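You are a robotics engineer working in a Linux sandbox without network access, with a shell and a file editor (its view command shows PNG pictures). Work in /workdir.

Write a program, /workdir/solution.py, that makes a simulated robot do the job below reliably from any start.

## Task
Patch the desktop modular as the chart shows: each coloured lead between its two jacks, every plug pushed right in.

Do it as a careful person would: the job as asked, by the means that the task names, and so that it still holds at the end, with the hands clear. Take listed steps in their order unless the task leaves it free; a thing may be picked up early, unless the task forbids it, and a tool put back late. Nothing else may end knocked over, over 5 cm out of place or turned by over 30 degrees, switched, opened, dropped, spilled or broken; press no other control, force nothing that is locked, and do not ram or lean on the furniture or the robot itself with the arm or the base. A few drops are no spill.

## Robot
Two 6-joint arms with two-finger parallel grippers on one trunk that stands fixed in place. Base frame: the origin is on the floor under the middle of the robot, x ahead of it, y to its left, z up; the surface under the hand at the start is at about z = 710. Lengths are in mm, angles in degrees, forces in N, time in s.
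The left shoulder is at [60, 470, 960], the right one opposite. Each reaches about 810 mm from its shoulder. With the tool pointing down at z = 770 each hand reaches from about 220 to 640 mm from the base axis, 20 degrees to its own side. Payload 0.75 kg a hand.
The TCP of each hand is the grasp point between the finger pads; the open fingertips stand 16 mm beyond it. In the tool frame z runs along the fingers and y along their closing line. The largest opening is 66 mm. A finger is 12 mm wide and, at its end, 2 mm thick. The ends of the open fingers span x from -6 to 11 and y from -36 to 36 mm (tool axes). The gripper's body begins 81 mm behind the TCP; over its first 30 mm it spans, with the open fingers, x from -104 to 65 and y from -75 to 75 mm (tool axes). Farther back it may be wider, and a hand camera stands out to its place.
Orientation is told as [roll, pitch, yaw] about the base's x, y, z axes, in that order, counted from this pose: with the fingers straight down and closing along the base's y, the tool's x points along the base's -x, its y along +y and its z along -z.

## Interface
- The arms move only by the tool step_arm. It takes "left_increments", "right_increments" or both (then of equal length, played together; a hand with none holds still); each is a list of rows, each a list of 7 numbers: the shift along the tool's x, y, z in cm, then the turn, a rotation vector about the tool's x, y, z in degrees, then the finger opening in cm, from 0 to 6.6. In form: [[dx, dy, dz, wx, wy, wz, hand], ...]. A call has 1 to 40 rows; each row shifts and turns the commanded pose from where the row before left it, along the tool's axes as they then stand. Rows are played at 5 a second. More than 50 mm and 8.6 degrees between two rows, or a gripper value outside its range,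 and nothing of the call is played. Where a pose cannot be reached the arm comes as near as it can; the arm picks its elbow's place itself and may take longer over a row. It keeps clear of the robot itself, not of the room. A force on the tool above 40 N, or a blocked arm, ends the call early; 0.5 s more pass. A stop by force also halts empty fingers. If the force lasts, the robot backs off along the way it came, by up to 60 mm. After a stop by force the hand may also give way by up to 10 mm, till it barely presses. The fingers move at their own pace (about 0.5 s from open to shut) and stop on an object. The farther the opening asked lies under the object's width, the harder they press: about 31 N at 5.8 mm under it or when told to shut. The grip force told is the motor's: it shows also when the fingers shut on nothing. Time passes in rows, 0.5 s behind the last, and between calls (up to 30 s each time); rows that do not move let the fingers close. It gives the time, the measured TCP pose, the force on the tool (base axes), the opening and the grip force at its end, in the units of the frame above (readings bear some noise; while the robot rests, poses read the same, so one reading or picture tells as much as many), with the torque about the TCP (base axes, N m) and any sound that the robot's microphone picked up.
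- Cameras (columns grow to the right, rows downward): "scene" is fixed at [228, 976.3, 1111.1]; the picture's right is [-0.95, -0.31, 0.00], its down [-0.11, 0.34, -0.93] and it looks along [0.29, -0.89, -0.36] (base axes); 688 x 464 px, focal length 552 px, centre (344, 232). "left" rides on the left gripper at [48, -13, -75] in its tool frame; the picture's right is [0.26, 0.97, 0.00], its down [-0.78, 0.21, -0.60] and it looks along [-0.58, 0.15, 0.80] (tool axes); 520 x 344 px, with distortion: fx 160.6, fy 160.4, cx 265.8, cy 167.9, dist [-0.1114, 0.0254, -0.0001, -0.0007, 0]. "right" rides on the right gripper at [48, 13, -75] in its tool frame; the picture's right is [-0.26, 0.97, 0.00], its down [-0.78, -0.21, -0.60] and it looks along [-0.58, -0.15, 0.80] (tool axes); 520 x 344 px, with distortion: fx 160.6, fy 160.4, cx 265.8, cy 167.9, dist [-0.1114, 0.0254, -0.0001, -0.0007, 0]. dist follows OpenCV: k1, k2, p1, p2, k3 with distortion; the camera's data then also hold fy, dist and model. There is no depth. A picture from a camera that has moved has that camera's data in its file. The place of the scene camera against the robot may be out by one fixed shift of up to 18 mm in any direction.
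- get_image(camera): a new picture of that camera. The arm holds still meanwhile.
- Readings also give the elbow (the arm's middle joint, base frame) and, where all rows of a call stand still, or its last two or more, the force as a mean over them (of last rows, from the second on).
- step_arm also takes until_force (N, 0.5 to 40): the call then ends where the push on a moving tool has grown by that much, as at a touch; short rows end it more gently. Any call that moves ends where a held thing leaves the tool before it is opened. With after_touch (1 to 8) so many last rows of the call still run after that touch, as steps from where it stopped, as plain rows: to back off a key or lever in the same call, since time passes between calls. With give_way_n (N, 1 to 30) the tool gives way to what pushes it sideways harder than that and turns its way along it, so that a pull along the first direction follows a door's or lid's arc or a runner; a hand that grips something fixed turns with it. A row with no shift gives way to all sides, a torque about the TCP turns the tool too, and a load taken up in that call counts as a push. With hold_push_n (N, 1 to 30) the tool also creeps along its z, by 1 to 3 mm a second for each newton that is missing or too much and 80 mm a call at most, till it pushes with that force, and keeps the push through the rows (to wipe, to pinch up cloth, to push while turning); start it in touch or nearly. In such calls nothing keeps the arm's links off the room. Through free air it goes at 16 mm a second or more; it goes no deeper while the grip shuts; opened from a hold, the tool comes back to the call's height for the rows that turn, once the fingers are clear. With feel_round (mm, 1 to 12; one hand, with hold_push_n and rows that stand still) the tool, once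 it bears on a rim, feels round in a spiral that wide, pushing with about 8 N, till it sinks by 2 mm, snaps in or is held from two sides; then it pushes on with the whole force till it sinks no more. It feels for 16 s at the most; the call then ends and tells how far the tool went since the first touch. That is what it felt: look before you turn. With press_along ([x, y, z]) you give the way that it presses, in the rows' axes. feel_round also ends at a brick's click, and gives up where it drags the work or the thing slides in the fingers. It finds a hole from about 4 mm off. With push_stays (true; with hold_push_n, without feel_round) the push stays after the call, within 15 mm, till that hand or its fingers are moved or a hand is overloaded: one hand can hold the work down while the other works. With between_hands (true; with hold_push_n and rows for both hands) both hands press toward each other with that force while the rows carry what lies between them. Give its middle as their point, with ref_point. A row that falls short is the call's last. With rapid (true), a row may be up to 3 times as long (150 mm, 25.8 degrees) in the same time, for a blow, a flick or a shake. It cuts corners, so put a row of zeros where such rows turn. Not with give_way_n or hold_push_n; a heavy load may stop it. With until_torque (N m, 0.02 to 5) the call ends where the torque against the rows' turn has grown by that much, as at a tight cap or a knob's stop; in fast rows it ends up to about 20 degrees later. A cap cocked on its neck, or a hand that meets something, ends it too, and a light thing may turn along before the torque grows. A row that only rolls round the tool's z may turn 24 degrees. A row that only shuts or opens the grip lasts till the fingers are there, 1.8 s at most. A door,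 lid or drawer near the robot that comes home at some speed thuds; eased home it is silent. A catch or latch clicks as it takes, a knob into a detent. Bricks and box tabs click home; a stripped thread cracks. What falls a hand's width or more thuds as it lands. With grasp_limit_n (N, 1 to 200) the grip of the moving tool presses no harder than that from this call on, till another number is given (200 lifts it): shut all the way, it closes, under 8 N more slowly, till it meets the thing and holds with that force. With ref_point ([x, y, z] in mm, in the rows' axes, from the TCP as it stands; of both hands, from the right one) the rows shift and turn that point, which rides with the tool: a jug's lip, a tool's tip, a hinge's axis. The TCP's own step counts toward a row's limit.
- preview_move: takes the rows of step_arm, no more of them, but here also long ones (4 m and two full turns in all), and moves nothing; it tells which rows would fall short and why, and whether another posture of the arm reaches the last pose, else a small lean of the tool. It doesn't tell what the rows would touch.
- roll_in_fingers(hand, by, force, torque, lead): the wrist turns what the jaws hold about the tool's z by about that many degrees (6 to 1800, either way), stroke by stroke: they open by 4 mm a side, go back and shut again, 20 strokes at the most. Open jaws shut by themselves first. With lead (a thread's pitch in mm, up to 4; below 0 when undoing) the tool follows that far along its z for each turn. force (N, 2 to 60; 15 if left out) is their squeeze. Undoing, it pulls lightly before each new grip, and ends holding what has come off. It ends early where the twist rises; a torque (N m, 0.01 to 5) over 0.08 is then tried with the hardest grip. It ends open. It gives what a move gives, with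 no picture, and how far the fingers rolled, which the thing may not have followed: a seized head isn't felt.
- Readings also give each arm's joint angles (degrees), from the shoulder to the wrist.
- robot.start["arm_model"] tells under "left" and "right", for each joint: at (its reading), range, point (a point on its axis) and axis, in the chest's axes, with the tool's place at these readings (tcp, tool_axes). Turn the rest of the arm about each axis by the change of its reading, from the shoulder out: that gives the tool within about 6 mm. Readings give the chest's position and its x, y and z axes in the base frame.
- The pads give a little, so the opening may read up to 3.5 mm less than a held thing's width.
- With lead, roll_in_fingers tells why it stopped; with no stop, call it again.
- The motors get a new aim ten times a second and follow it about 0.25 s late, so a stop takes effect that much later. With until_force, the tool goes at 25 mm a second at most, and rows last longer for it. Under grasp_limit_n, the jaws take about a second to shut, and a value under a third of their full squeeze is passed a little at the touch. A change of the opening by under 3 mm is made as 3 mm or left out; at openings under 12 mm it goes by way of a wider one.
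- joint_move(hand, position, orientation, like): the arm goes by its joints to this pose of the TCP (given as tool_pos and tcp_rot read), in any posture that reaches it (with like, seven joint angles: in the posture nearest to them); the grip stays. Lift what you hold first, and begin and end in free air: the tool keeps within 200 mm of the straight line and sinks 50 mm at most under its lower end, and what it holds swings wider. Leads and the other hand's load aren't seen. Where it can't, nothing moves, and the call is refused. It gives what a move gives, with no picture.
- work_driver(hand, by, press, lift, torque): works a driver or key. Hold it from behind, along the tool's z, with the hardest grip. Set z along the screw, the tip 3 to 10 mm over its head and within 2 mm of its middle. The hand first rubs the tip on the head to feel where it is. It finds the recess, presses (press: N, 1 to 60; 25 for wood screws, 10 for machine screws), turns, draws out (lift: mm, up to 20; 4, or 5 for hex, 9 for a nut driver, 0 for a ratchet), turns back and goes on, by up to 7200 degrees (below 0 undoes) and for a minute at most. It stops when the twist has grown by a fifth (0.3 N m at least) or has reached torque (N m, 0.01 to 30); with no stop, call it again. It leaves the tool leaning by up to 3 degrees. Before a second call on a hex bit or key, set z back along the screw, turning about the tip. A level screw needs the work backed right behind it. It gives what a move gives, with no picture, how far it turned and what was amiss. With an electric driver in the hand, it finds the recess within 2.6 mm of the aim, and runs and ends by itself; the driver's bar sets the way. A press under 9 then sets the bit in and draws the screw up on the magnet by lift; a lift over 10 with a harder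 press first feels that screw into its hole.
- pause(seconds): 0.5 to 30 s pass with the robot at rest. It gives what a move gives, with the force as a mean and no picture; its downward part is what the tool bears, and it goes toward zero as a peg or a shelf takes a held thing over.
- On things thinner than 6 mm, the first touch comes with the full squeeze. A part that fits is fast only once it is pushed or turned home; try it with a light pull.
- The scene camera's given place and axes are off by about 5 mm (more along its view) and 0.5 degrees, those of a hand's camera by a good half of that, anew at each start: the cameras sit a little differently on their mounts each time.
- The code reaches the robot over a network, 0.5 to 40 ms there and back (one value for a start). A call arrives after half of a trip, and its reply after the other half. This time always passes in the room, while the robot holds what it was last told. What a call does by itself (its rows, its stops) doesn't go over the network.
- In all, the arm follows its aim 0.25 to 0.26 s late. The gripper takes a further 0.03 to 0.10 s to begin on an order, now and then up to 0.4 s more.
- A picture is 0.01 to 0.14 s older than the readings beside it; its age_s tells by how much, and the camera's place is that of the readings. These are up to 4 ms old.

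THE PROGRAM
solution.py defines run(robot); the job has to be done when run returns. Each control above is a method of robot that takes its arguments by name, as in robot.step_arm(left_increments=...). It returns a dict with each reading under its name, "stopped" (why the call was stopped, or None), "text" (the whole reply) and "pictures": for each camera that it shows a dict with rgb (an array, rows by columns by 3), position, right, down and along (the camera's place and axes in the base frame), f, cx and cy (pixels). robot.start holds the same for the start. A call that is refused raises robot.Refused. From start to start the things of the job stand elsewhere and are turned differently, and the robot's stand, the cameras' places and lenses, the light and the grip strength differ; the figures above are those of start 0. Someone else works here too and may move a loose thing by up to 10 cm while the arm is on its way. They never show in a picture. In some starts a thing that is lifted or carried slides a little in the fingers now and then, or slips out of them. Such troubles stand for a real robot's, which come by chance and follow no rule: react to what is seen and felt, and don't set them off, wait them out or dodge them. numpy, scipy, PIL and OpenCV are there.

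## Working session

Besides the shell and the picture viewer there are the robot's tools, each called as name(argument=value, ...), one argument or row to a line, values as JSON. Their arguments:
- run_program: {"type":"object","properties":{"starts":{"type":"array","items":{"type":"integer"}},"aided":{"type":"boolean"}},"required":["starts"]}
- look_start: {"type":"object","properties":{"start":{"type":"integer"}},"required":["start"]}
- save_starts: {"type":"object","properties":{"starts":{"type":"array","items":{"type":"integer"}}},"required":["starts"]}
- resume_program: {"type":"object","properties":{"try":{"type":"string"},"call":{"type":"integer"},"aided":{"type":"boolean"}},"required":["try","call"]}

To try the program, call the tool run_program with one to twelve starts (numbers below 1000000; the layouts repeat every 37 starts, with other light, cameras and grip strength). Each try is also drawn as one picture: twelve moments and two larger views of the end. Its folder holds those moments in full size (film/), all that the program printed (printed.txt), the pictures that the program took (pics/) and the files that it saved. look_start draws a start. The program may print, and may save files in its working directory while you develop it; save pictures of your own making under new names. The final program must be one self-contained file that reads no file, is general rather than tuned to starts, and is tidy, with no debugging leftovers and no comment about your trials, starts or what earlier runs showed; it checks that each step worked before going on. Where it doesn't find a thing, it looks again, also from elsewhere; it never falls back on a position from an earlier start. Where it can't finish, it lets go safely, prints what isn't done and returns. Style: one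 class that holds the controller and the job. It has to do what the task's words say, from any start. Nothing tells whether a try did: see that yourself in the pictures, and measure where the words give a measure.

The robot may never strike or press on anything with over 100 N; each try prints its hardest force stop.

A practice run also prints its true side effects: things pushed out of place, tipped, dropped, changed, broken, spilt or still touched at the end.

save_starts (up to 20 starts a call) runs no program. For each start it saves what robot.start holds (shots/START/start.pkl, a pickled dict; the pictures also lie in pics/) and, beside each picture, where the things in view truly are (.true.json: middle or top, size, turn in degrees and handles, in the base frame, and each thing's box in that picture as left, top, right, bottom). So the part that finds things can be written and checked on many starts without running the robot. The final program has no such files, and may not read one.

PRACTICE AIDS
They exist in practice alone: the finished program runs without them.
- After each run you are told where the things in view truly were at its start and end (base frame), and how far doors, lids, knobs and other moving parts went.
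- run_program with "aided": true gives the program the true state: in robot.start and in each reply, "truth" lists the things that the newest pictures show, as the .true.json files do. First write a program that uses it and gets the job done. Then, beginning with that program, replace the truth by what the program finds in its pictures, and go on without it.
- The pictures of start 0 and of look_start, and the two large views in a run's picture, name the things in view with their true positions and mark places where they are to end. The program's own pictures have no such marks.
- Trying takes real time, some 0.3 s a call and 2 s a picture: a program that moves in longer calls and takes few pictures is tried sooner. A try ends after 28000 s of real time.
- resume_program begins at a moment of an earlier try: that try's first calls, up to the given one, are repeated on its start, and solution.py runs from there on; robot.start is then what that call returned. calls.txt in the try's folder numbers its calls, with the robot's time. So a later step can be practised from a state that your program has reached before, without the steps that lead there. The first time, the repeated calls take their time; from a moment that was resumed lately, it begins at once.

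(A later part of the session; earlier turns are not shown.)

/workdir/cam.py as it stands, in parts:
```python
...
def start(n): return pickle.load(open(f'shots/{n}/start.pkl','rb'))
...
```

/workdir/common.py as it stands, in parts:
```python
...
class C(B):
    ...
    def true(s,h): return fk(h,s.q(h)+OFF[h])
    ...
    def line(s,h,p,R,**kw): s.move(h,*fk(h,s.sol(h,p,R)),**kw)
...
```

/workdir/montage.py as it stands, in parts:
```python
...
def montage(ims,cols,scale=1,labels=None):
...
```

```bash
cd /workdir && cat t_cal3.py t_cal2.py t_cal.py t_pnp.py dev10.py montage.py; ls shots/0 shots/0/pics; cat shots/0/pics/*scene.true.json | head -60
```

```text
from rings import *
from kin import *
np.set_printoptions(suppress=True,linewidth=200,precision=2)
def mount(h):
    sg=1 if h=='left' else -1
    al=np.array([-0.5773,0.1529*sg,0.8021]); r=np.array([0.256*sg,0.9667,0]); R=np.array([r,np.cross(al,r),al]).T; u,_,v=np.linalg.svd(R)
    return np.array([48.1,-12.75*sg,-74.4]),u@v
for run in('006_start10','006_start47'):
    D=pickle.load(open(f'cal_{run}.pkl','rb'))
    for h in('left','right'):
        E=[]
        for x in D:
            if x['h']!=h: continue
            p,R=fk(h,x['q']); p2=np.array(x['read'][h+'_tool_pos']); R2=rot(x['read'][h+'_tcp_rot'])
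            E.append(np.concatenate([R.T@(x['p0']-p),lg(R.T@x['R0']@mount(h)[1].T),R2.T@(x['p0']-p2),lg(R2.T@x['R0']@mount(h)[1].T),R.T@(p2-p)]))
        print(h,np.mean(E,0),'\n    ',np.std(E,0))
    st=start(10)
    cams={h:Cam(st['pictures'][h]) for h in('left','right')}
    G0=grid(413,55,-6.2,742,62,42)
    for mode in('joints','campose','toolpose'):
        for x in D:
            h=x['h']; mp,mR=mount(h)
            if mode=='joints': x['qq']=x['q']; continue
            if mode=='campose': R=x['R0']@mR.T; p=x['p0']-R@mp
            else: p=np.array(x['read'][h+'_tool_pos']); R=rot(x['read'][h+'_tcp_rot'])
            x['qq']=min(ik(h,p,R),key=lambda q:np.abs(q-x['q']).max())
        def f(v):
            out=[]
            for x in D:
                h=x['h']; u=v[4:16] if h=='left' else v[16:28]; mp,mR=mount(h)
                p,R=fk(h,x['qq']+u[:6]); c=cams[h]; c.p=p+R@(mp+u[6:9]); c.R=R@rv(u[9:])@mR
                G=(x['G']-[413,55,742])@Rz(v[3]).T+[413,55,742]+v[:3]
                out.append((c.proj(G)-x['uv']).ravel())
            pr=np.array([.7,.7,.7,1.5,1.5,1.5,3,3,5,.3,.3,.3])
            return np.concatenate(out+[v[4:16]/pr,v[16:]/pr])
        r=least_squares(f,np.zeros(28),loss='soft_l1')
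        print(run,mode,'rms %.3f'%r.fun[:-24].std(),'panel',r.x[:4]+[413,55,742,-6.2],'\n  L',r.x[4:16],'\n  R',r.x[16:])
    v=r.x; print('knobs in panel frame',(np.array([[509,198,749],[503,137,749]])-v[:3]-[413,55,742])@Rz(v[3]-6.2))
from rings import *
from kin import *
import sys
np.set_printoptions(suppress=True,linewidth=200,precision=2)
def frames(h,q):
    R=Rz(q[0]); p=np.array([60,-470,960.]); P=[p.copy()]; A=[R[:,2]]
    R=R@Ry(q[1]); P.append(p.copy()); A.append(R[:,1]); e=p+R@[59.55,0,300]
    R=R@Ry(q[2]-90); P.append(e); A.append(R[:,1]); w=e+R@[300,0,0]
    R=R@Rx(q[3]); P.append(w);A.append(R[:,0]); R=R@Ry(q[4]); P.append(w);A.append(R[:,1]); R=R@Rx(q[5]); P.append(w);A.append(R[:,0])
    P=np.array(P);A=np.array(A); t=w+R@[199.7,0,0]; T=R@np.array([[0,0,1],[0,1,0],[-1,0,0.]])
    ms=[(1,(p+e)/2,0.8),(2,e+(w-e)*0.35,0.32),(3,e+(w-e)*0.85,0.41),(4,w+(t-w)*0.23,0.11),(5,t+T@[-12,0,-90],0.55)]
    tau=np.array([sum(np.cross((c-P[j])/1000,[0,0,-9.81*m])@A[j] for k,c,m in ms if k>=j) for j in range(6)])
    if h=='left': P=P@M; A=-A@M
    return P,A,tau
if __name__=='__main__':
  for run in('006_start10','006_start47'):
    D=pickle.load(open(f'cal_{run}.pkl','rb'))
    for h in('left','right'):
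        d=[x for x in D if x['h']==h]; J=[];Y=[];T=[]
        for x in d:
            P,A,tau=frames(h,x['q']); Rt=fk(h,x['q'])[1]
            Jq=np.concatenate([np.cross(A,x['p0']-P)*np.pi/180,A],1).T
            Jm=np.block([[Rt,np.zeros((3,3))],[np.zeros((3,3)),Rt]])
            Jp=np.concatenate([np.eye(3),np.zeros((3,3))]);
            Jr=np.concatenate([np.cross(np.eye(3),x['p0']-[413,55,742])*np.pi/180,np.eye(3)],1).T
            J.append((Jq,Jm,Jp,Jr,tau,x['qc']-x['q'])); Y.append(np.concatenate([x['p']-x['p0'],lg(x['R']@x['R0'].T)]))
        Y=np.array(Y); W=np.array([1,1,1,3,3,3.])
        for name,f in(('off',lambda j:[j[0],j[1],j[2]]),('off+base',lambda j:[j[0],j[1],j[2],j[3]]),('off+tau',lambda j:[j[0],j[1],j[2],(j[0]*j[4])[:,1:]]),('off+sgn',lambda j:[j[0],j[1],j[2],(j[0]*np.tanh(j[4]/0.05))[:,1:]]),('off+dir',lambda j:[j[0],j[1],j[2],j[0]*j[5]])):
            A=np.concatenate([np.concatenate(f(j),1)*W[:,None] for j in J]); y=(Y*W).ravel()
            v=np.linalg.solve(A.T@A+0.01*np.eye(A.shape[1]),A.T@y); r=(y-A@v).reshape(-1,6)/W
            print(run,h,len(d),name,'res',r.std(0),'off',v[:6],'mount',v[6:12],'panel',v[12:15],v[15:])
from t_pnp import *
from kin import *
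G=grid(413,55,-6.2,742,62,42)
for run in('006_start10','006_start47'):
    L=pickle.load(open(f'runs/{run}/log.pkl','rb')); D=[]
    for l in L:
        c=Cam(l['pic']); p0,Ra=c.p.copy(),c.R.copy(); r=pnp(c,G,742)
        if r is None or r[1]<8 or r[2]>0.25: continue
        h=l['cam']; D.append(dict(h=h,q=np.delete(l['read'][h+'_joint angles'],2),qc=l['q'],p0=p0,R0=Ra,p=c.p,R=c.R,G=r[3],uv=r[4],read=l['read'],rms=r[2]))
    print(run,len(L),len(D)); pickle.dump(D,open(f'cal_{run}.pkl','wb'))
from rings import *
from scipy.spatial import cKDTree
import sys
np.set_printoptions(suppress=True,linewidth=200)
def pnp(c,G,z):
    p0,Ra=c.p.copy(),c.R.copy()
    P=find_rings(c,z,thr=0.25)
    if len(P)<5: return None
    uv=c.proj(P[:,:3]); t=cKDTree(P[:,:2]); best=(0,)
    for dx in range(-20,21,4):
        for dy in range(-28,29,4):
            d,i=t.query(G[:,:2]+[dx,dy]); s=np.sum(np.exp(-d**2/80))
            if s>best[0]: best=(s,d,i)
    _,d,i=best; ok=d<12
    for it in range(3):
        if ok.sum()<6: c.p,c.R=p0,Ra; return None
        def f(v):
            c.p=p0+v[:3]; c.R=rv(v[3:])@Ra
            return (c.proj(G[ok])-uv[i[ok]]).ravel()
        r=least_squares(f,np.zeros(6),loss='soft_l1',f_scale=0.3); f(r.x)
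        P=find_rings(c,z,thr=0.25); uv=c.proj(P[:,:3]); d,i=cKDTree(P[:,:2]).query(G[:,:2]); ok=d<3
    return r.x,ok.sum(),np.std(r.fun),G[ok],uv[i[ok]]
if __name__=='__main__':
    L=pickle.load(open('runs/004_start10/log.pkl','rb'))
    G=grid(413,55,-6.2,742,62,42)
    for l in L:
        if l['cam']=='scene': continue
        c=Cam(l['pic']); p0,Ra=c.p.copy(),c.R.copy(); r=pnp(c,G,742)
        if r is None: continue
        h=l['cam']; tcp=np.array(l['read'][h+'_tool_pos']); Rt=rot(l['read'][h+'_tcp_rot'])
        tt=c.p+rv(r[0][3:])@(tcp-p0)
        print(h,np.delete(l['read'][h+'_joint angles'],2),'dcam',np.round(r[0][:3],1),'dtcp',np.round(tt-tcp,1),'rot',np.round(r[0][3:],2),'in tool',np.round(Rt.T@r[0][3:],2),r[1],'%.2f'%r[2])
from cam import *
from kin import *
from montage import montage
np.set_printoptions(suppress=True,linewidth=200,precision=2)
CAL={'left':np.array([.09,-.16,.43,-1.64,1.12,-.36,.11,.94,5.55,.01,.2,.01]),'right':np.array([1.04,-.15,.28,-1.54,-1.01,-1.7,-3.4,-.38,-1,.04,-.11,-.05])}
def mount(h):
    sg=1 if h=='left' else -1
    al=np.array([-0.5773,0.1529*sg,0.8021]); r=np.array([0.256*sg,0.9667,0]); R=np.array([r,np.cross(al,r),al]).T; u,_,v=np.linalg.svd(R)
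    return np.array([48.1,-12.75*sg,-74.4]),u@v
def tcam(l):
    c=Cam(l['pic']); h=l['cam']
    if h=='scene': return c
    mp,mR=mount(h); R=c.R@mR.T; q0=np.delete(l['read'][h+'_joint angles'],2)
    q=min(ik(h,c.p-R@mp,R),key=lambda q:np.abs(q-q0).max()); u=CAL[h]
    p,R=fk(h,q+u[:6]); c.p=p+R@(mp+u[6:9]); c.R=R@rv(u[9:])@mR; c.tool=(p,R); return c
def side(c,o,ax,s0,s1,w,k=8):
    v=o-c.p; u=np.cross(v,ax); u/=np.linalg.norm(u)
    A,S=np.meshgrid(np.arange(-w,w,1/k),np.arange(s1,s0,-1/k))
    im=c.sample(o+A[...,None]*u+S[...,None]*np.array(ax)); im=(255*(im/255.)**0.6).astype(np.uint8)
    for z in range(s0,s1,10): cv2.line(im,(0,(s1-z)*k),(10,(s1-z)*k),(0,255,0),1); cv2.putText(im,str(z),(12,(s1-z)*k+4),0,0.4,(0,255,0))
    return im
import sys,cv2,numpy as np
def montage(ims,cols,scale=1,labels=None):
    h=max(i.shape[0] for i in ims);w=max(i.shape[1] for i in ims)
    rows=(len(ims)+cols-1)//cols
    M=np.zeros((rows*h,cols*w,3),np.uint8)
    for k,i in enumerate(ims):
        M[k//cols*h:k//cols*h+i.shape[0],k%cols*w:k%cols*w+i.shape[1]]=i
        if labels: cv2.putText(M,str(labels[k]),(k%cols*w+3,k//cols*h+16),0,0.55,(0,255,255),1,cv2.LINE_AA)
    if scale!=1: M=cv2.resize(M,None,fx=scale,fy=scale,interpolation=cv2.INTER_AREA if scale<1 else cv2.INTER_CUBIC)
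    return M
if __name__=='__main__':
    out,cols,scale=sys.argv[1],int(sys.argv[2]),float(sys.argv[3])
    fs=sys.argv[4:]
    cv2.imwrite(out,montage([cv2.imread(f) for f in fs],cols,scale,[f[-26:] for f in fs]))
shots/0:
pics
start.pkl

shots/0/pics:
000_left.json
000_left.png
000_left.true.json
000_right.json
000_right.png
000_right.true.json
000_scene.json
000_scene.png
000_scene.true.json
{"time_s": 0.0, "things": [{"name": "blue patch lead", "centre": [465.0, 554.0, 713.0], "corners": [[556.0, 492.0, 717.0], [572.0, 528.0, 717.0], [385.0, 609.0, 712.0], [373.0, 582.0, 712.0]], "top_z": 717.0, "box": [171, 370, 318, 464]}, {"name": "blue patch plug", "centre": [608.0, 513.0, 717.0], "size": [14.0, 14.0, 80.0], "yaw": -114.0, "tilt": 90, "foot_top_z": [710.0, 724.0], "box": [136, 359, 175, 389]}, {"name": "blue patch plug", "centre": [591.0, 476.0, 717.0], "size": [14.0, 14.0, 80.0], "yaw": -114.0, "tilt": 90, "foot_top_z": [710.0, 724.0], "box": [164, 346, 203, 374]}, {"name": "orange patch lead", "centre": [545.0, 336.0, 713.0], "corners": [[657.0, 313.0, 717.0], [639.0, 348.0, 717.0], [450.0, 358.0, 712.0], [449.0, 329.0, 712.0]], "top_z": 717.0, "box": [204, 294, 331, 336]}, {"name": "orange patch plug", "centre": [674.0, 366.0, 717.0], "size": [14.0, 14.0, 80.0], "yaw": -63.0, "tilt": 90, "foot_top_z": [710.0, 724.0], "box": [148, 303, 204, 314]}, {"name": "orange patch plug", "centre": [692.0, 330.0, 717.0], "size": [14.0, 14.0, 80.0], "yaw": -63.0, "tilt": 90, "foot_top_z": [710.0, 724.0], "box": [153, 291, 206, 302]}, {"name": "yellow patch lead", "centre": [448.0, 278.0, 713.0], "corners": [[562.0, 256.0, 717.0], [545.0, 292.0, 717.0], [354.0, 303.0, 712.0], [351.0, 275.0, 712.0]], "top_z": 717.0, "box": [277, 287, 406, 328]}, {"name": "yellow patch plug",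 "centre": [580.0, 308.0, 717.0], "size": [14.0, 14.0, 80.0], "yaw": -66.0, "tilt": 91, "foot_top_z": [710.0, 725.0], "box": [225, 296, 278, 306]}, {"name": "yellow patch plug", "centre": [597.0, 272.0, 717.0], "size": [14.0, 14.0, 80.0], "yaw": -65.0, "tilt": 90, "foot_top_z": [710.0, 724.0], "box": [227, 285, 277, 294]}, {"name": "purple patch lead", "centre": [427.0, -234.0, 713.0], "corners": [[337.0, -268.0, 712.0], [536.0, -233.0, 717.0], [529.0, -194.0, 717.0], [331.0, -235.0, 712.0]], "top_z": 717.0, "box": [373, 202, 462, 213]}, {"name": "purple patch plug", "centre": [567.0, -187.0, 717.0], "size": [14.0, 14.0, 80.0], "yaw": -79.0, "tilt": 90, "foot_top_z": [710.0, 724.0], "box": [336, 204, 368, 211]}, {"name": "purple patch plug", "centre": [575.0, -226.0, 717.0], "size": [14.0, 14.0, 80.0], "yaw": -79.0, "tilt": 90, "foot_top_z": [710.0, 724.0], "box": [339, 199, 372, 205]}, {"name": "green patch lead", "centre": [550.0, -201.0, 715.0], "corners": [[652.0, -219.0, 717.0], [659.0, -180.0, 717.0], [466.0, -179.0, 714.0], [463.0, -224.0, 719.0]], "top_z": 719.0, "box": [315, 199, 402, 214]}, {"name": "green patch plug", "centre": [690.0, -226.0, 717.0], "size": [14.0, 14.0, 80.0], "yaw": -101.0, "tilt": 90, "foot_top_z": [710.0, 724.0], "box": [305, 194, 324, 202]}, {"name": "red patch lead", "centre": [461.0, -348.0, 713.0], "corners": [[553.0, -408.0, 717.0], [568.0, -371.0, 717.0], [382.0, -301.0, 712.0], [368.0, -328.0, 712.0]], "top_z": 717.0, "box": [373, 183, 449, 204]}, {"name": "red patch plug", "centre": [604.0, -385.0, 717.0], "size": [14.0, 14.0, 80.0], "yaw": -112.0, "tilt": 90, "foot_top_z": [710.0, 724.0], "box": [350, 180, 374, 188]}]}
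```

View /workdir/start0/pics/000_scene.png

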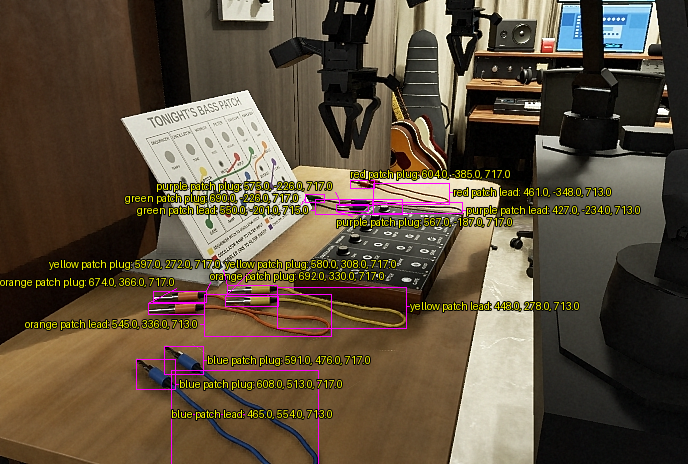

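```bash
cd /workdir && ls runs/007_start10 runs/007_start10/pics | head -80; python3 - <<'E'
import pickle
L=pickle.load(open('runs/007_start10/log.pkl','rb'))
for i,l in enumerate(L): print(i,l['cam'],l['tag'],end=' | ')
E
```

```text
runs/007_start10:
calls.txt
film
film.png
log.pkl
pics
printed.txt
solution.py

runs/007_start10/pics:
000_left.json
000_left.png
000_right.json
000_right.png
000_scene.json
000_scene.png
005_left.json
005_left.png
011_left.json
011_left.png
014_left.json
014_left.png
016_left.json
016_left.png
017_scene.json
017_scene.png
019_left.json
019_left.png
022_scene.json
022_scene.png
024_scene.json
024_scene.png
026_scene.json
026_scene.png
027_left.json
027_left.png
034_left.json
034_left.png
035_right.json
035_right.png
036_scene.json
036_scene.png
039_right.json
039_right.png
042_right.json
042_right.png
046_right.json
046_right.png
049_right.json
049_right.png
053_right.json
053_right.png
055_left.json
055_left.png
058_right.json
058_right.png
061_right.json
061_right.png
062_scene.json
062_scene.png
066_left.json
066_left.png
0 left high | 1 left above | 2 left down | 3 left shut | 4 scene  | 5 left lift | 6 scene  | 7 scene  | 8 scene  | 9 left turned | 10 left over | 11 right over | 12 scene  | 13 right push | 14 right push | 15 right push | 16 right push | 17 right push | 18 left in | 19 right open | 20 right back | 21 scene  | 
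```

```bash
cd /workdir && python3 - <<'E'
import pickle,cv2,numpy as np
from montage import montage
L=pickle.load(open('runs/007_start10/log.pkl','rb'))
ims=[l['pic']['rgb'][...,::-1] for l in L if l['cam']!='scene'][:9]
lab=[l['cam']+' '+l['tag'] for l in L if l['cam']!='scene'][:9]
cv2.imwrite('v/a.png',montage(ims,3,1,lab))
E
```

```text
(no output)
```

View /workdir/v/a.png

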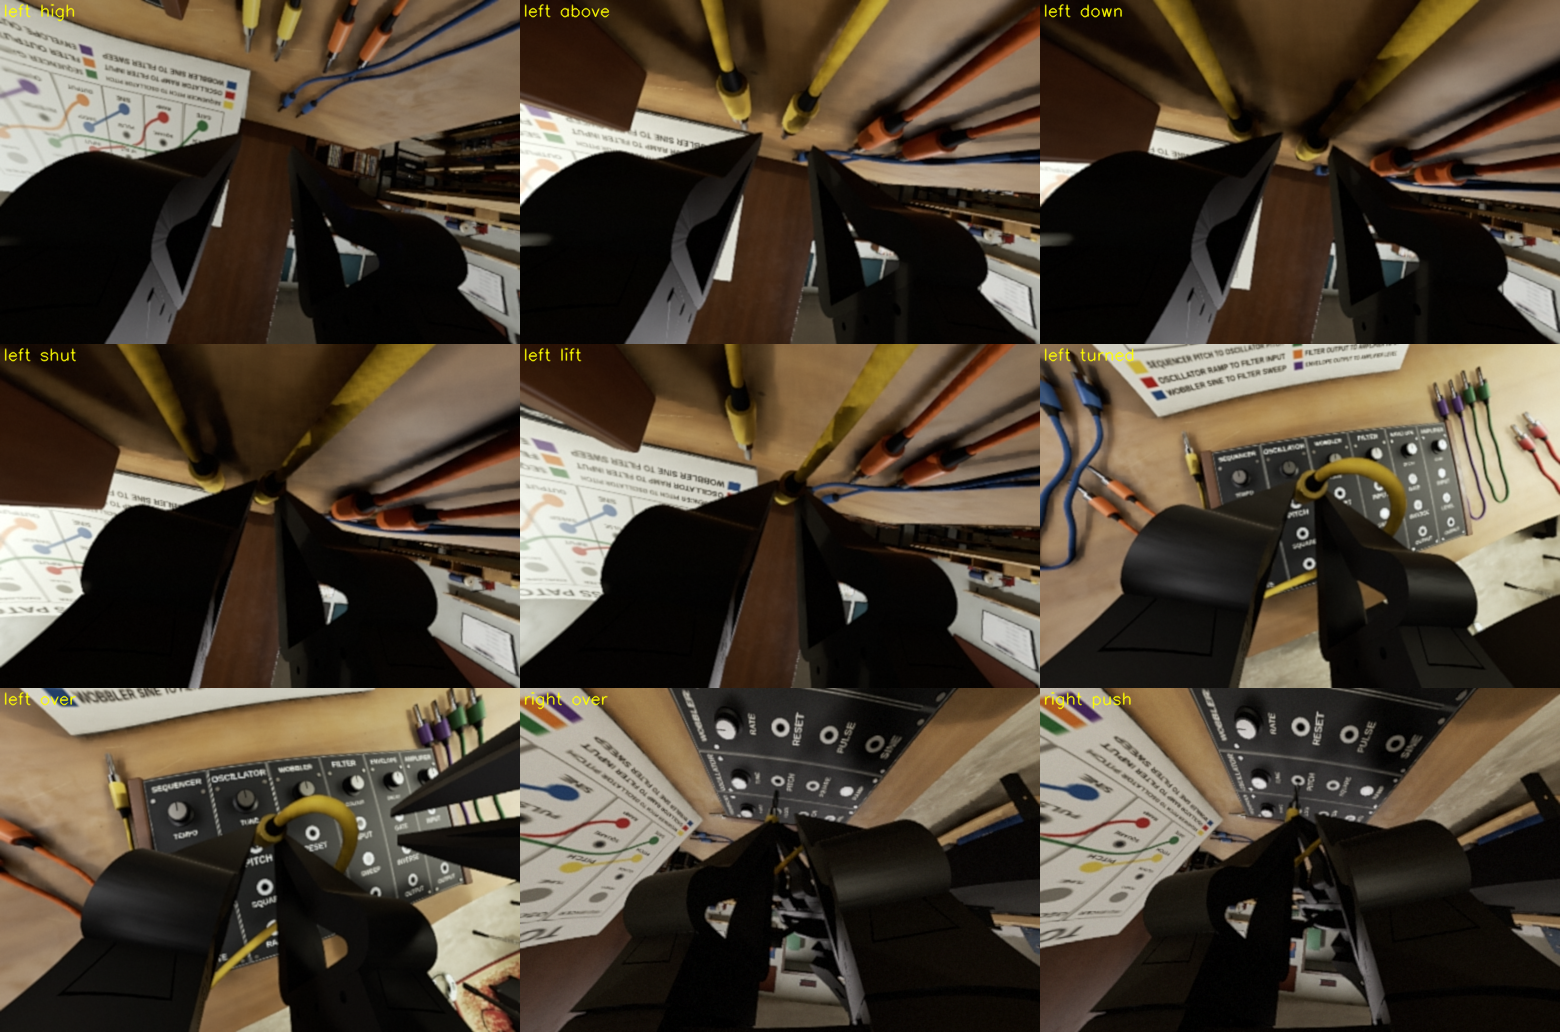

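```bash
cd /workdir && python3 - <<'E'
import json,glob,numpy as np
for n in range(37):
    K={}
    for f in glob.glob(f'shots/{n}/pics/*.true.json'):
        for t in json.load(open(f))['things']:
            if 'patch' not in t['name']: K[t['name']]=t['centre']
    print(n,K if n<3 else len(K))
E
sed -n 1,60p runs/009_start10/printed.txt | cut -c1-220; cat runs/007_start10/calls.txt | head -20 | cut -c1-200
```

```text
0 {}
1 {}
2 {}
3 0
4 0
5 0
6 0
7 0
8 0
9 0
10 0
11 0
12 0
13 0
14 0
15 0
16 0
17 0
18 0
19 0
20 0
21 0
22 0
23 0
24 0
25 0
26 0
27 0
28 0
29 0
30 0
31 0
32 0
33 0
34 0
35 0
36 0
down cmd [  0.   0. -30.] tip [ -2.    1.  -16.7] ax [ -0.3   0.3 -57.3] F [-4.2, 3.7, 8.9] 12.4 {} [([458.0, 141.0, 772.0], 1)]
0 cmd [ -0.6   0.6 -31.5] tip [ -1.8   0.8 -17.5] ax [ -0.2   0.3 -57.3] F [-2.4, 2.3, 7.1] 12.4 {} 
1 cmd [ -1.    0.9 -33. ] tip [ -1.7   0.9 -18.7] ax [ -0.3   0.3 -57.3] F [-2.4, 3.6, 7.3] 12.4 {} [([458.0, 141.0, 770.0], 1)]
2 cmd [ -1.4   1.4 -34.5] tip [ -1.3   0.5 -19.1] ax [ -0.1   0.1 -57.3] F [0.7, 1.0, 6.2] 12.4 {} 
3 cmd [ -1.2   1.6 -36. ] tip [ -1.5   0.3 -20.9] ax [ -0.1   0.  -57.3] F [-0.4, 0.4, 6.6] 12.4 {} [([458.0, 141.0, 768.0], 1)]
4 cmd [ -1.3   1.7 -37.5] tip [ -1.5   0.5 -21.8] ax [ -0.    0.  -57.3] F [-0.4, 0.3, 6.7] 12.4 {} 
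5 cmd [ -1.4   1.7 -39. ] tip [ -1.2   0.4 -22.1] ax [  0.1  -0.  -57.3] F [-1.6, 1.5, 10.0] 12.4 {} [([458.0, 141.0, 767.0], 1)]
6 cmd [ -1.6   1.9 -40.5] tip [ -0.9   0.1 -23.2] ax [  0.1  -0.1 -57.3] F [-2.7, 3.2, 10.1] 12.4 {} 
7 cmd [ -2.    2.4 -42. ] tip [ -0.5  -0.2 -23.3] ax [  0.3  -0.1 -57.3] F [-0.9, 2.5, 10.1] 12.2 {} [([459.0, 141.0, 765.0], 1)]
8 cmd [ -2.1   2.8 -43.5] tip [  0.3  -0.7 -23.6] ax [  0.4  -0.5 -57.3] F [-0.9, 2.2, 10.9] 12.2 {} 
9 cmd [ -2.3   3.1 -45. ] tip [  0.5  -0.6 -23.8] ax [  0.5  -0.4 -57.3] F [-3.0, 4.0, 13.6] 12.2 {} [([459.0, 141.0, 765.0], 1)]
10 cmd [ -2.7   3.7 -46.5] tip [  0.7  -0.7 -23.9] ax [  0.6  -0.5 -57.3] F [-1.9, 1.9, 15.1] 12.2 {} 
11 cmd [ -3.   4. -48.] tip [  1.   -0.8 -24.4] ax [  0.8  -0.6 -57.3] F [-4.5, 3.8, 17.6] 12.2 {} [([459.0, 141.0, 765.0], 1)]
12 cmd [ -3.7   4.6 -49.5] tip [  1.2  -0.9 -24.5] ax [  0.9  -0.8 -57.3] F [-4.6, 4.1, 17.6] 12.2 {} 
13 cmd [ -4.4   5.2 -51. ] tip [  1.3  -1.  -24.6] ax [  1.   -0.9 -57.3] F [-3.0, 4.3, 17.8] 12.2 {} [([459.0, 141.0, 765.0], 1)]
14 cmd [ -4.8   5.8 -52.5] tip [  1.7  -1.  -24.7] ax [  1.3  -1.  -57.3] F [-3.8, 3.7, 20.4] 12.2 {} 
15 cmd [ -5.4   6.4 -54. ] tip [  0.8  -0.4 -28.3] ax [  1.2  -0.7 -57.3] F [1.9, -0.8, 13.1] 12.0 {} [([459.0, 141.0, 761.0], 0)]
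16 cmd [ -5.1   6.3 -55.5] tip [  0.8  -0.2 -30.1] ax [  1.2  -0.7 -57.3] F [1.3, 0.9, 13.6] 12.0 {} 
17 cmd [ -4.9   6.4 -57. ] tip [  0.8  -0.2 -31.5] ax [  1.3  -0.7 -57.3] F [1.6, 0.3, 12.7] 12.0 {} [([459.0, 141.0, 758.0], 1)]
18 cmd [ -4.7   6.4 -58.5] tip [  0.5  -0.4 -32.8] ax [  1.2  -0.6 -57.3] F [-1.1, -0.1, 14.2] 12.0 {} 
19 cmd [ -4.8   6.4 -60. ] tip [  0.7  -0.3 -34.2] ax [  1.3  -0.7 -57.3] F [-0.4, 0.1, 14.6] 12.0 {'heard': 'snap'} [([459.0, 141.0, 755.0], 1)]
20 cmd [ -4.9   6.4 -61.5] tip [  0.4  -0.2 -35.2] ax [  1.3  -0.7 -57.3] F [0.3, 0.7, 14.8] 12.0 {} 
21 cmd [ -4.9   6.5 -63. ] tip [  0.7  -0.5 -35.6] ax [  1.3  -0.8 -57.3] F [-3.6, 3.2, 19.3] 12.0 {} [([459.0, 141.0, 754.0], 1)]
22 cmd [ -5.4   7.  -64.5] tip [  0.9  -0.7 -35.6] ax [  1.4  -1.  -57.3] F [-1.2, 2.2, 18.3] 12.0 {} 
23 cmd [ -5.6   7.3 -66. ] tip [  1.6  -1.  -35.8] ax [  1.5  -1.1 -57.3] F [-5.1, 5.2, 21.8] 11.7 {} [([459.0, 141.0, 754.0], 0)]
24 cmd [ -6.3   8.1 -67.5] tip [  1.9  -1.2 -35.9] ax [  1.6  -1.3 -57.3] F [-5.2, 4.6, 24.7] 11.7 {} 
25 cmd [ -7.1   8.8 -69. ] tip [  2.   -1.4 -35.9] ax [  1.7  -1.5 -57.3] F [-2.6, 3.6, 23.8] 11.7 {} [([459.0, 141.0, 754.0], 0)]
26 cmd [ -7.5   9.4 -70.5] tip [  2.4  -1.6 -35.9] ax [  1.9  -1.5 -57.3] F [-6.5, 5.2, 27.4] 11.7 {} 
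27 cmd [ -8.5  10.1 -72. ] tip [  2.6  -1.7 -35.9] ax [  2.1  -1.6 -57.3] F [-5.6, 5.2, 26.5] 11.7 {} [([459.0, 141.0, 754.0], 1)]
28 cmd [ -9.3  10.9 -73.5] tip [  2.8  -1.8 -36. ] ax [  2.3  -1.7 -57.2] F [-4.9, 4.7, 27.4] 11.7 {} 
29 cmd [-10.1  11.6 -75. ] tip [  3.  -2. -36.] ax [  2.5  -1.9 -57.2] F [-4.9, 4.4, 28.2] 11.7 {} [([459.0, 141.0, 754.0], 1)]
1 1.1 s step_arm
2 4.0 s joint_move
3 5.1 s step_arm
4 5.1 s get_image
5 6.2 s joint_move
6 7.3 s step_arm
7 8.2 s step_arm
8 9.1 s step_arm
9 10.0 s step_arm
10 10.1 s get_image
11 11.6 s step_arm
12 11.6 s get_image
13 13.5 s step_arm
14 13.5 s get_image
15 13.5 s get_image
16 14.8 s step_arm
17 14.8 s get_image
18 16.0 s joint_move
19 17.6 s joint_move
20 17.6 s get_image
```

```bash
cd /workdir && python3 - <<'E'
import pickle,cv2,numpy as np
from montage import montage
ims=[]
for h in('left','right'):
    A=np.array([pickle.load(open(f'shots/{n}/start.pkl','rb'))['pictures'][h]['rgb'] for n in range(37)]).astype(float)
    m=(255*(np.percentile(A,60,axis=0)/255)**0.7).astype(np.uint8)[...,::-1].copy()
    for x in range(0,520,50): cv2.line(m,(x,0),(x,343),(0,90,0))
    for y in range(0,344,50): cv2.line(m,(0,y),(519,y),(0,90,0))
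    ims.append(m)
cv2.imwrite('v/a.png',montage(ims,2,1.3))
for n in range(0,37,4):
    s=pickle.load(open(f'shots/{n}/start.pkl','rb')); p=s['pictures']['left']; print(n,s['left_opening'],s['left_tool_pos'],s['right_tool_pos'],s['left_tcp_rot'],p['f'],p['cx'],p['cy'],p['dist'],s['chest position'])
E
```

```text
0 66.1 [441.6, 251.2, 960.3] [333.2, -113.5, 1046.1] [0.5, 0.7, -0.1] 160.6 265.8 167.9 [-1.114e-01  2.540e-02 -1.000e-04 -7.000e-04  0.000e+00] [-0.0, 0.1, 960.1]
4 66.0 [333.9, 113.3, 1024.4] [374.5, -183.5, 988.6] [0.7, 0.6, -0.3] 160.6 265.8 167.9 [-1.114e-01  2.540e-02 -1.000e-04 -7.000e-04  0.000e+00] [0.1, 0.1, 960.3]
8 66.0 [346.9, 690.9, 999.4] [313.4, -161.7, 1041.0] [-0.9, 1.2, 0.1] 160.6 265.8 167.9 [-1.114e-01  2.540e-02 -1.000e-04 -7.000e-04  0.000e+00] [0.0, -0.0, 960.2]
12 65.9 [425.6, 316.8, 1015.1] [350.5, -34.5, 993.4] [0.4, 0.8, -0.2] 160.6 265.8 167.9 [-1.114e-01  2.540e-02 -1.000e-04 -7.000e-04  0.000e+00] [-0.1, 0.1, 960.1]
16 65.9 [355.5, 219.3, 1004.6] [328.2, -129.2, 987.4] [0.6, 0.6, -0.1] 160.6 265.8 167.9 [-1.114e-01  2.540e-02 -1.000e-04 -7.000e-04  0.000e+00] [-0.1, 0.1, 960.1]
20 65.9 [324.4, 139.1, 1054.9] [338.6, -98.0, 1008.2] [0.7, 0.7, -0.2] 160.6 265.8 167.9 [-1.114e-01  2.540e-02 -1.000e-04 -7.000e-04  0.000e+00] [0.1, 0.1, 960.0]
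24 66.0 [439.4, 358.8, 988.6] [351.8, -24.8, 990.2] [0.1, 0.9, -0.1] 160.6 265.8 167.9 [-1.114e-01  2.540e-02 -1.000e-04 -7.000e-04  0.000e+00] [0.2, -0.1, 959.9]
28 66.0 [439.8, 288.5, 985.5] [282.0, -61.3, 1061.0] [0.3, 0.8, -0.2] 160.6 265.8 167.9 [-1.114e-01  2.540e-02 -1.000e-04 -7.000e-04  0.000e+00] [0.0, 0.0, 960.0]
32 65.9 [339.4, 96.4, 1015.5] [364.5, -202.1, 1042.4] [0.8, 0.6, -0.3] 160.6 265.8 167.9 [-1.114e-01  2.540e-02 -1.000e-04 -7.000e-04  0.000e+00] [0.0, -0.1, 960.1]
36 65.9 [381.9, 167.7, 979.4] [379.6, -172.0, 978.4] [0.6, 0.7, -0.3] 160.6 265.8 167.9 [-1.114e-01  2.540e-02 -1.000e-04 -7.000e-04  0.000e+00] [-0.2, -0.1, 960.0]
```

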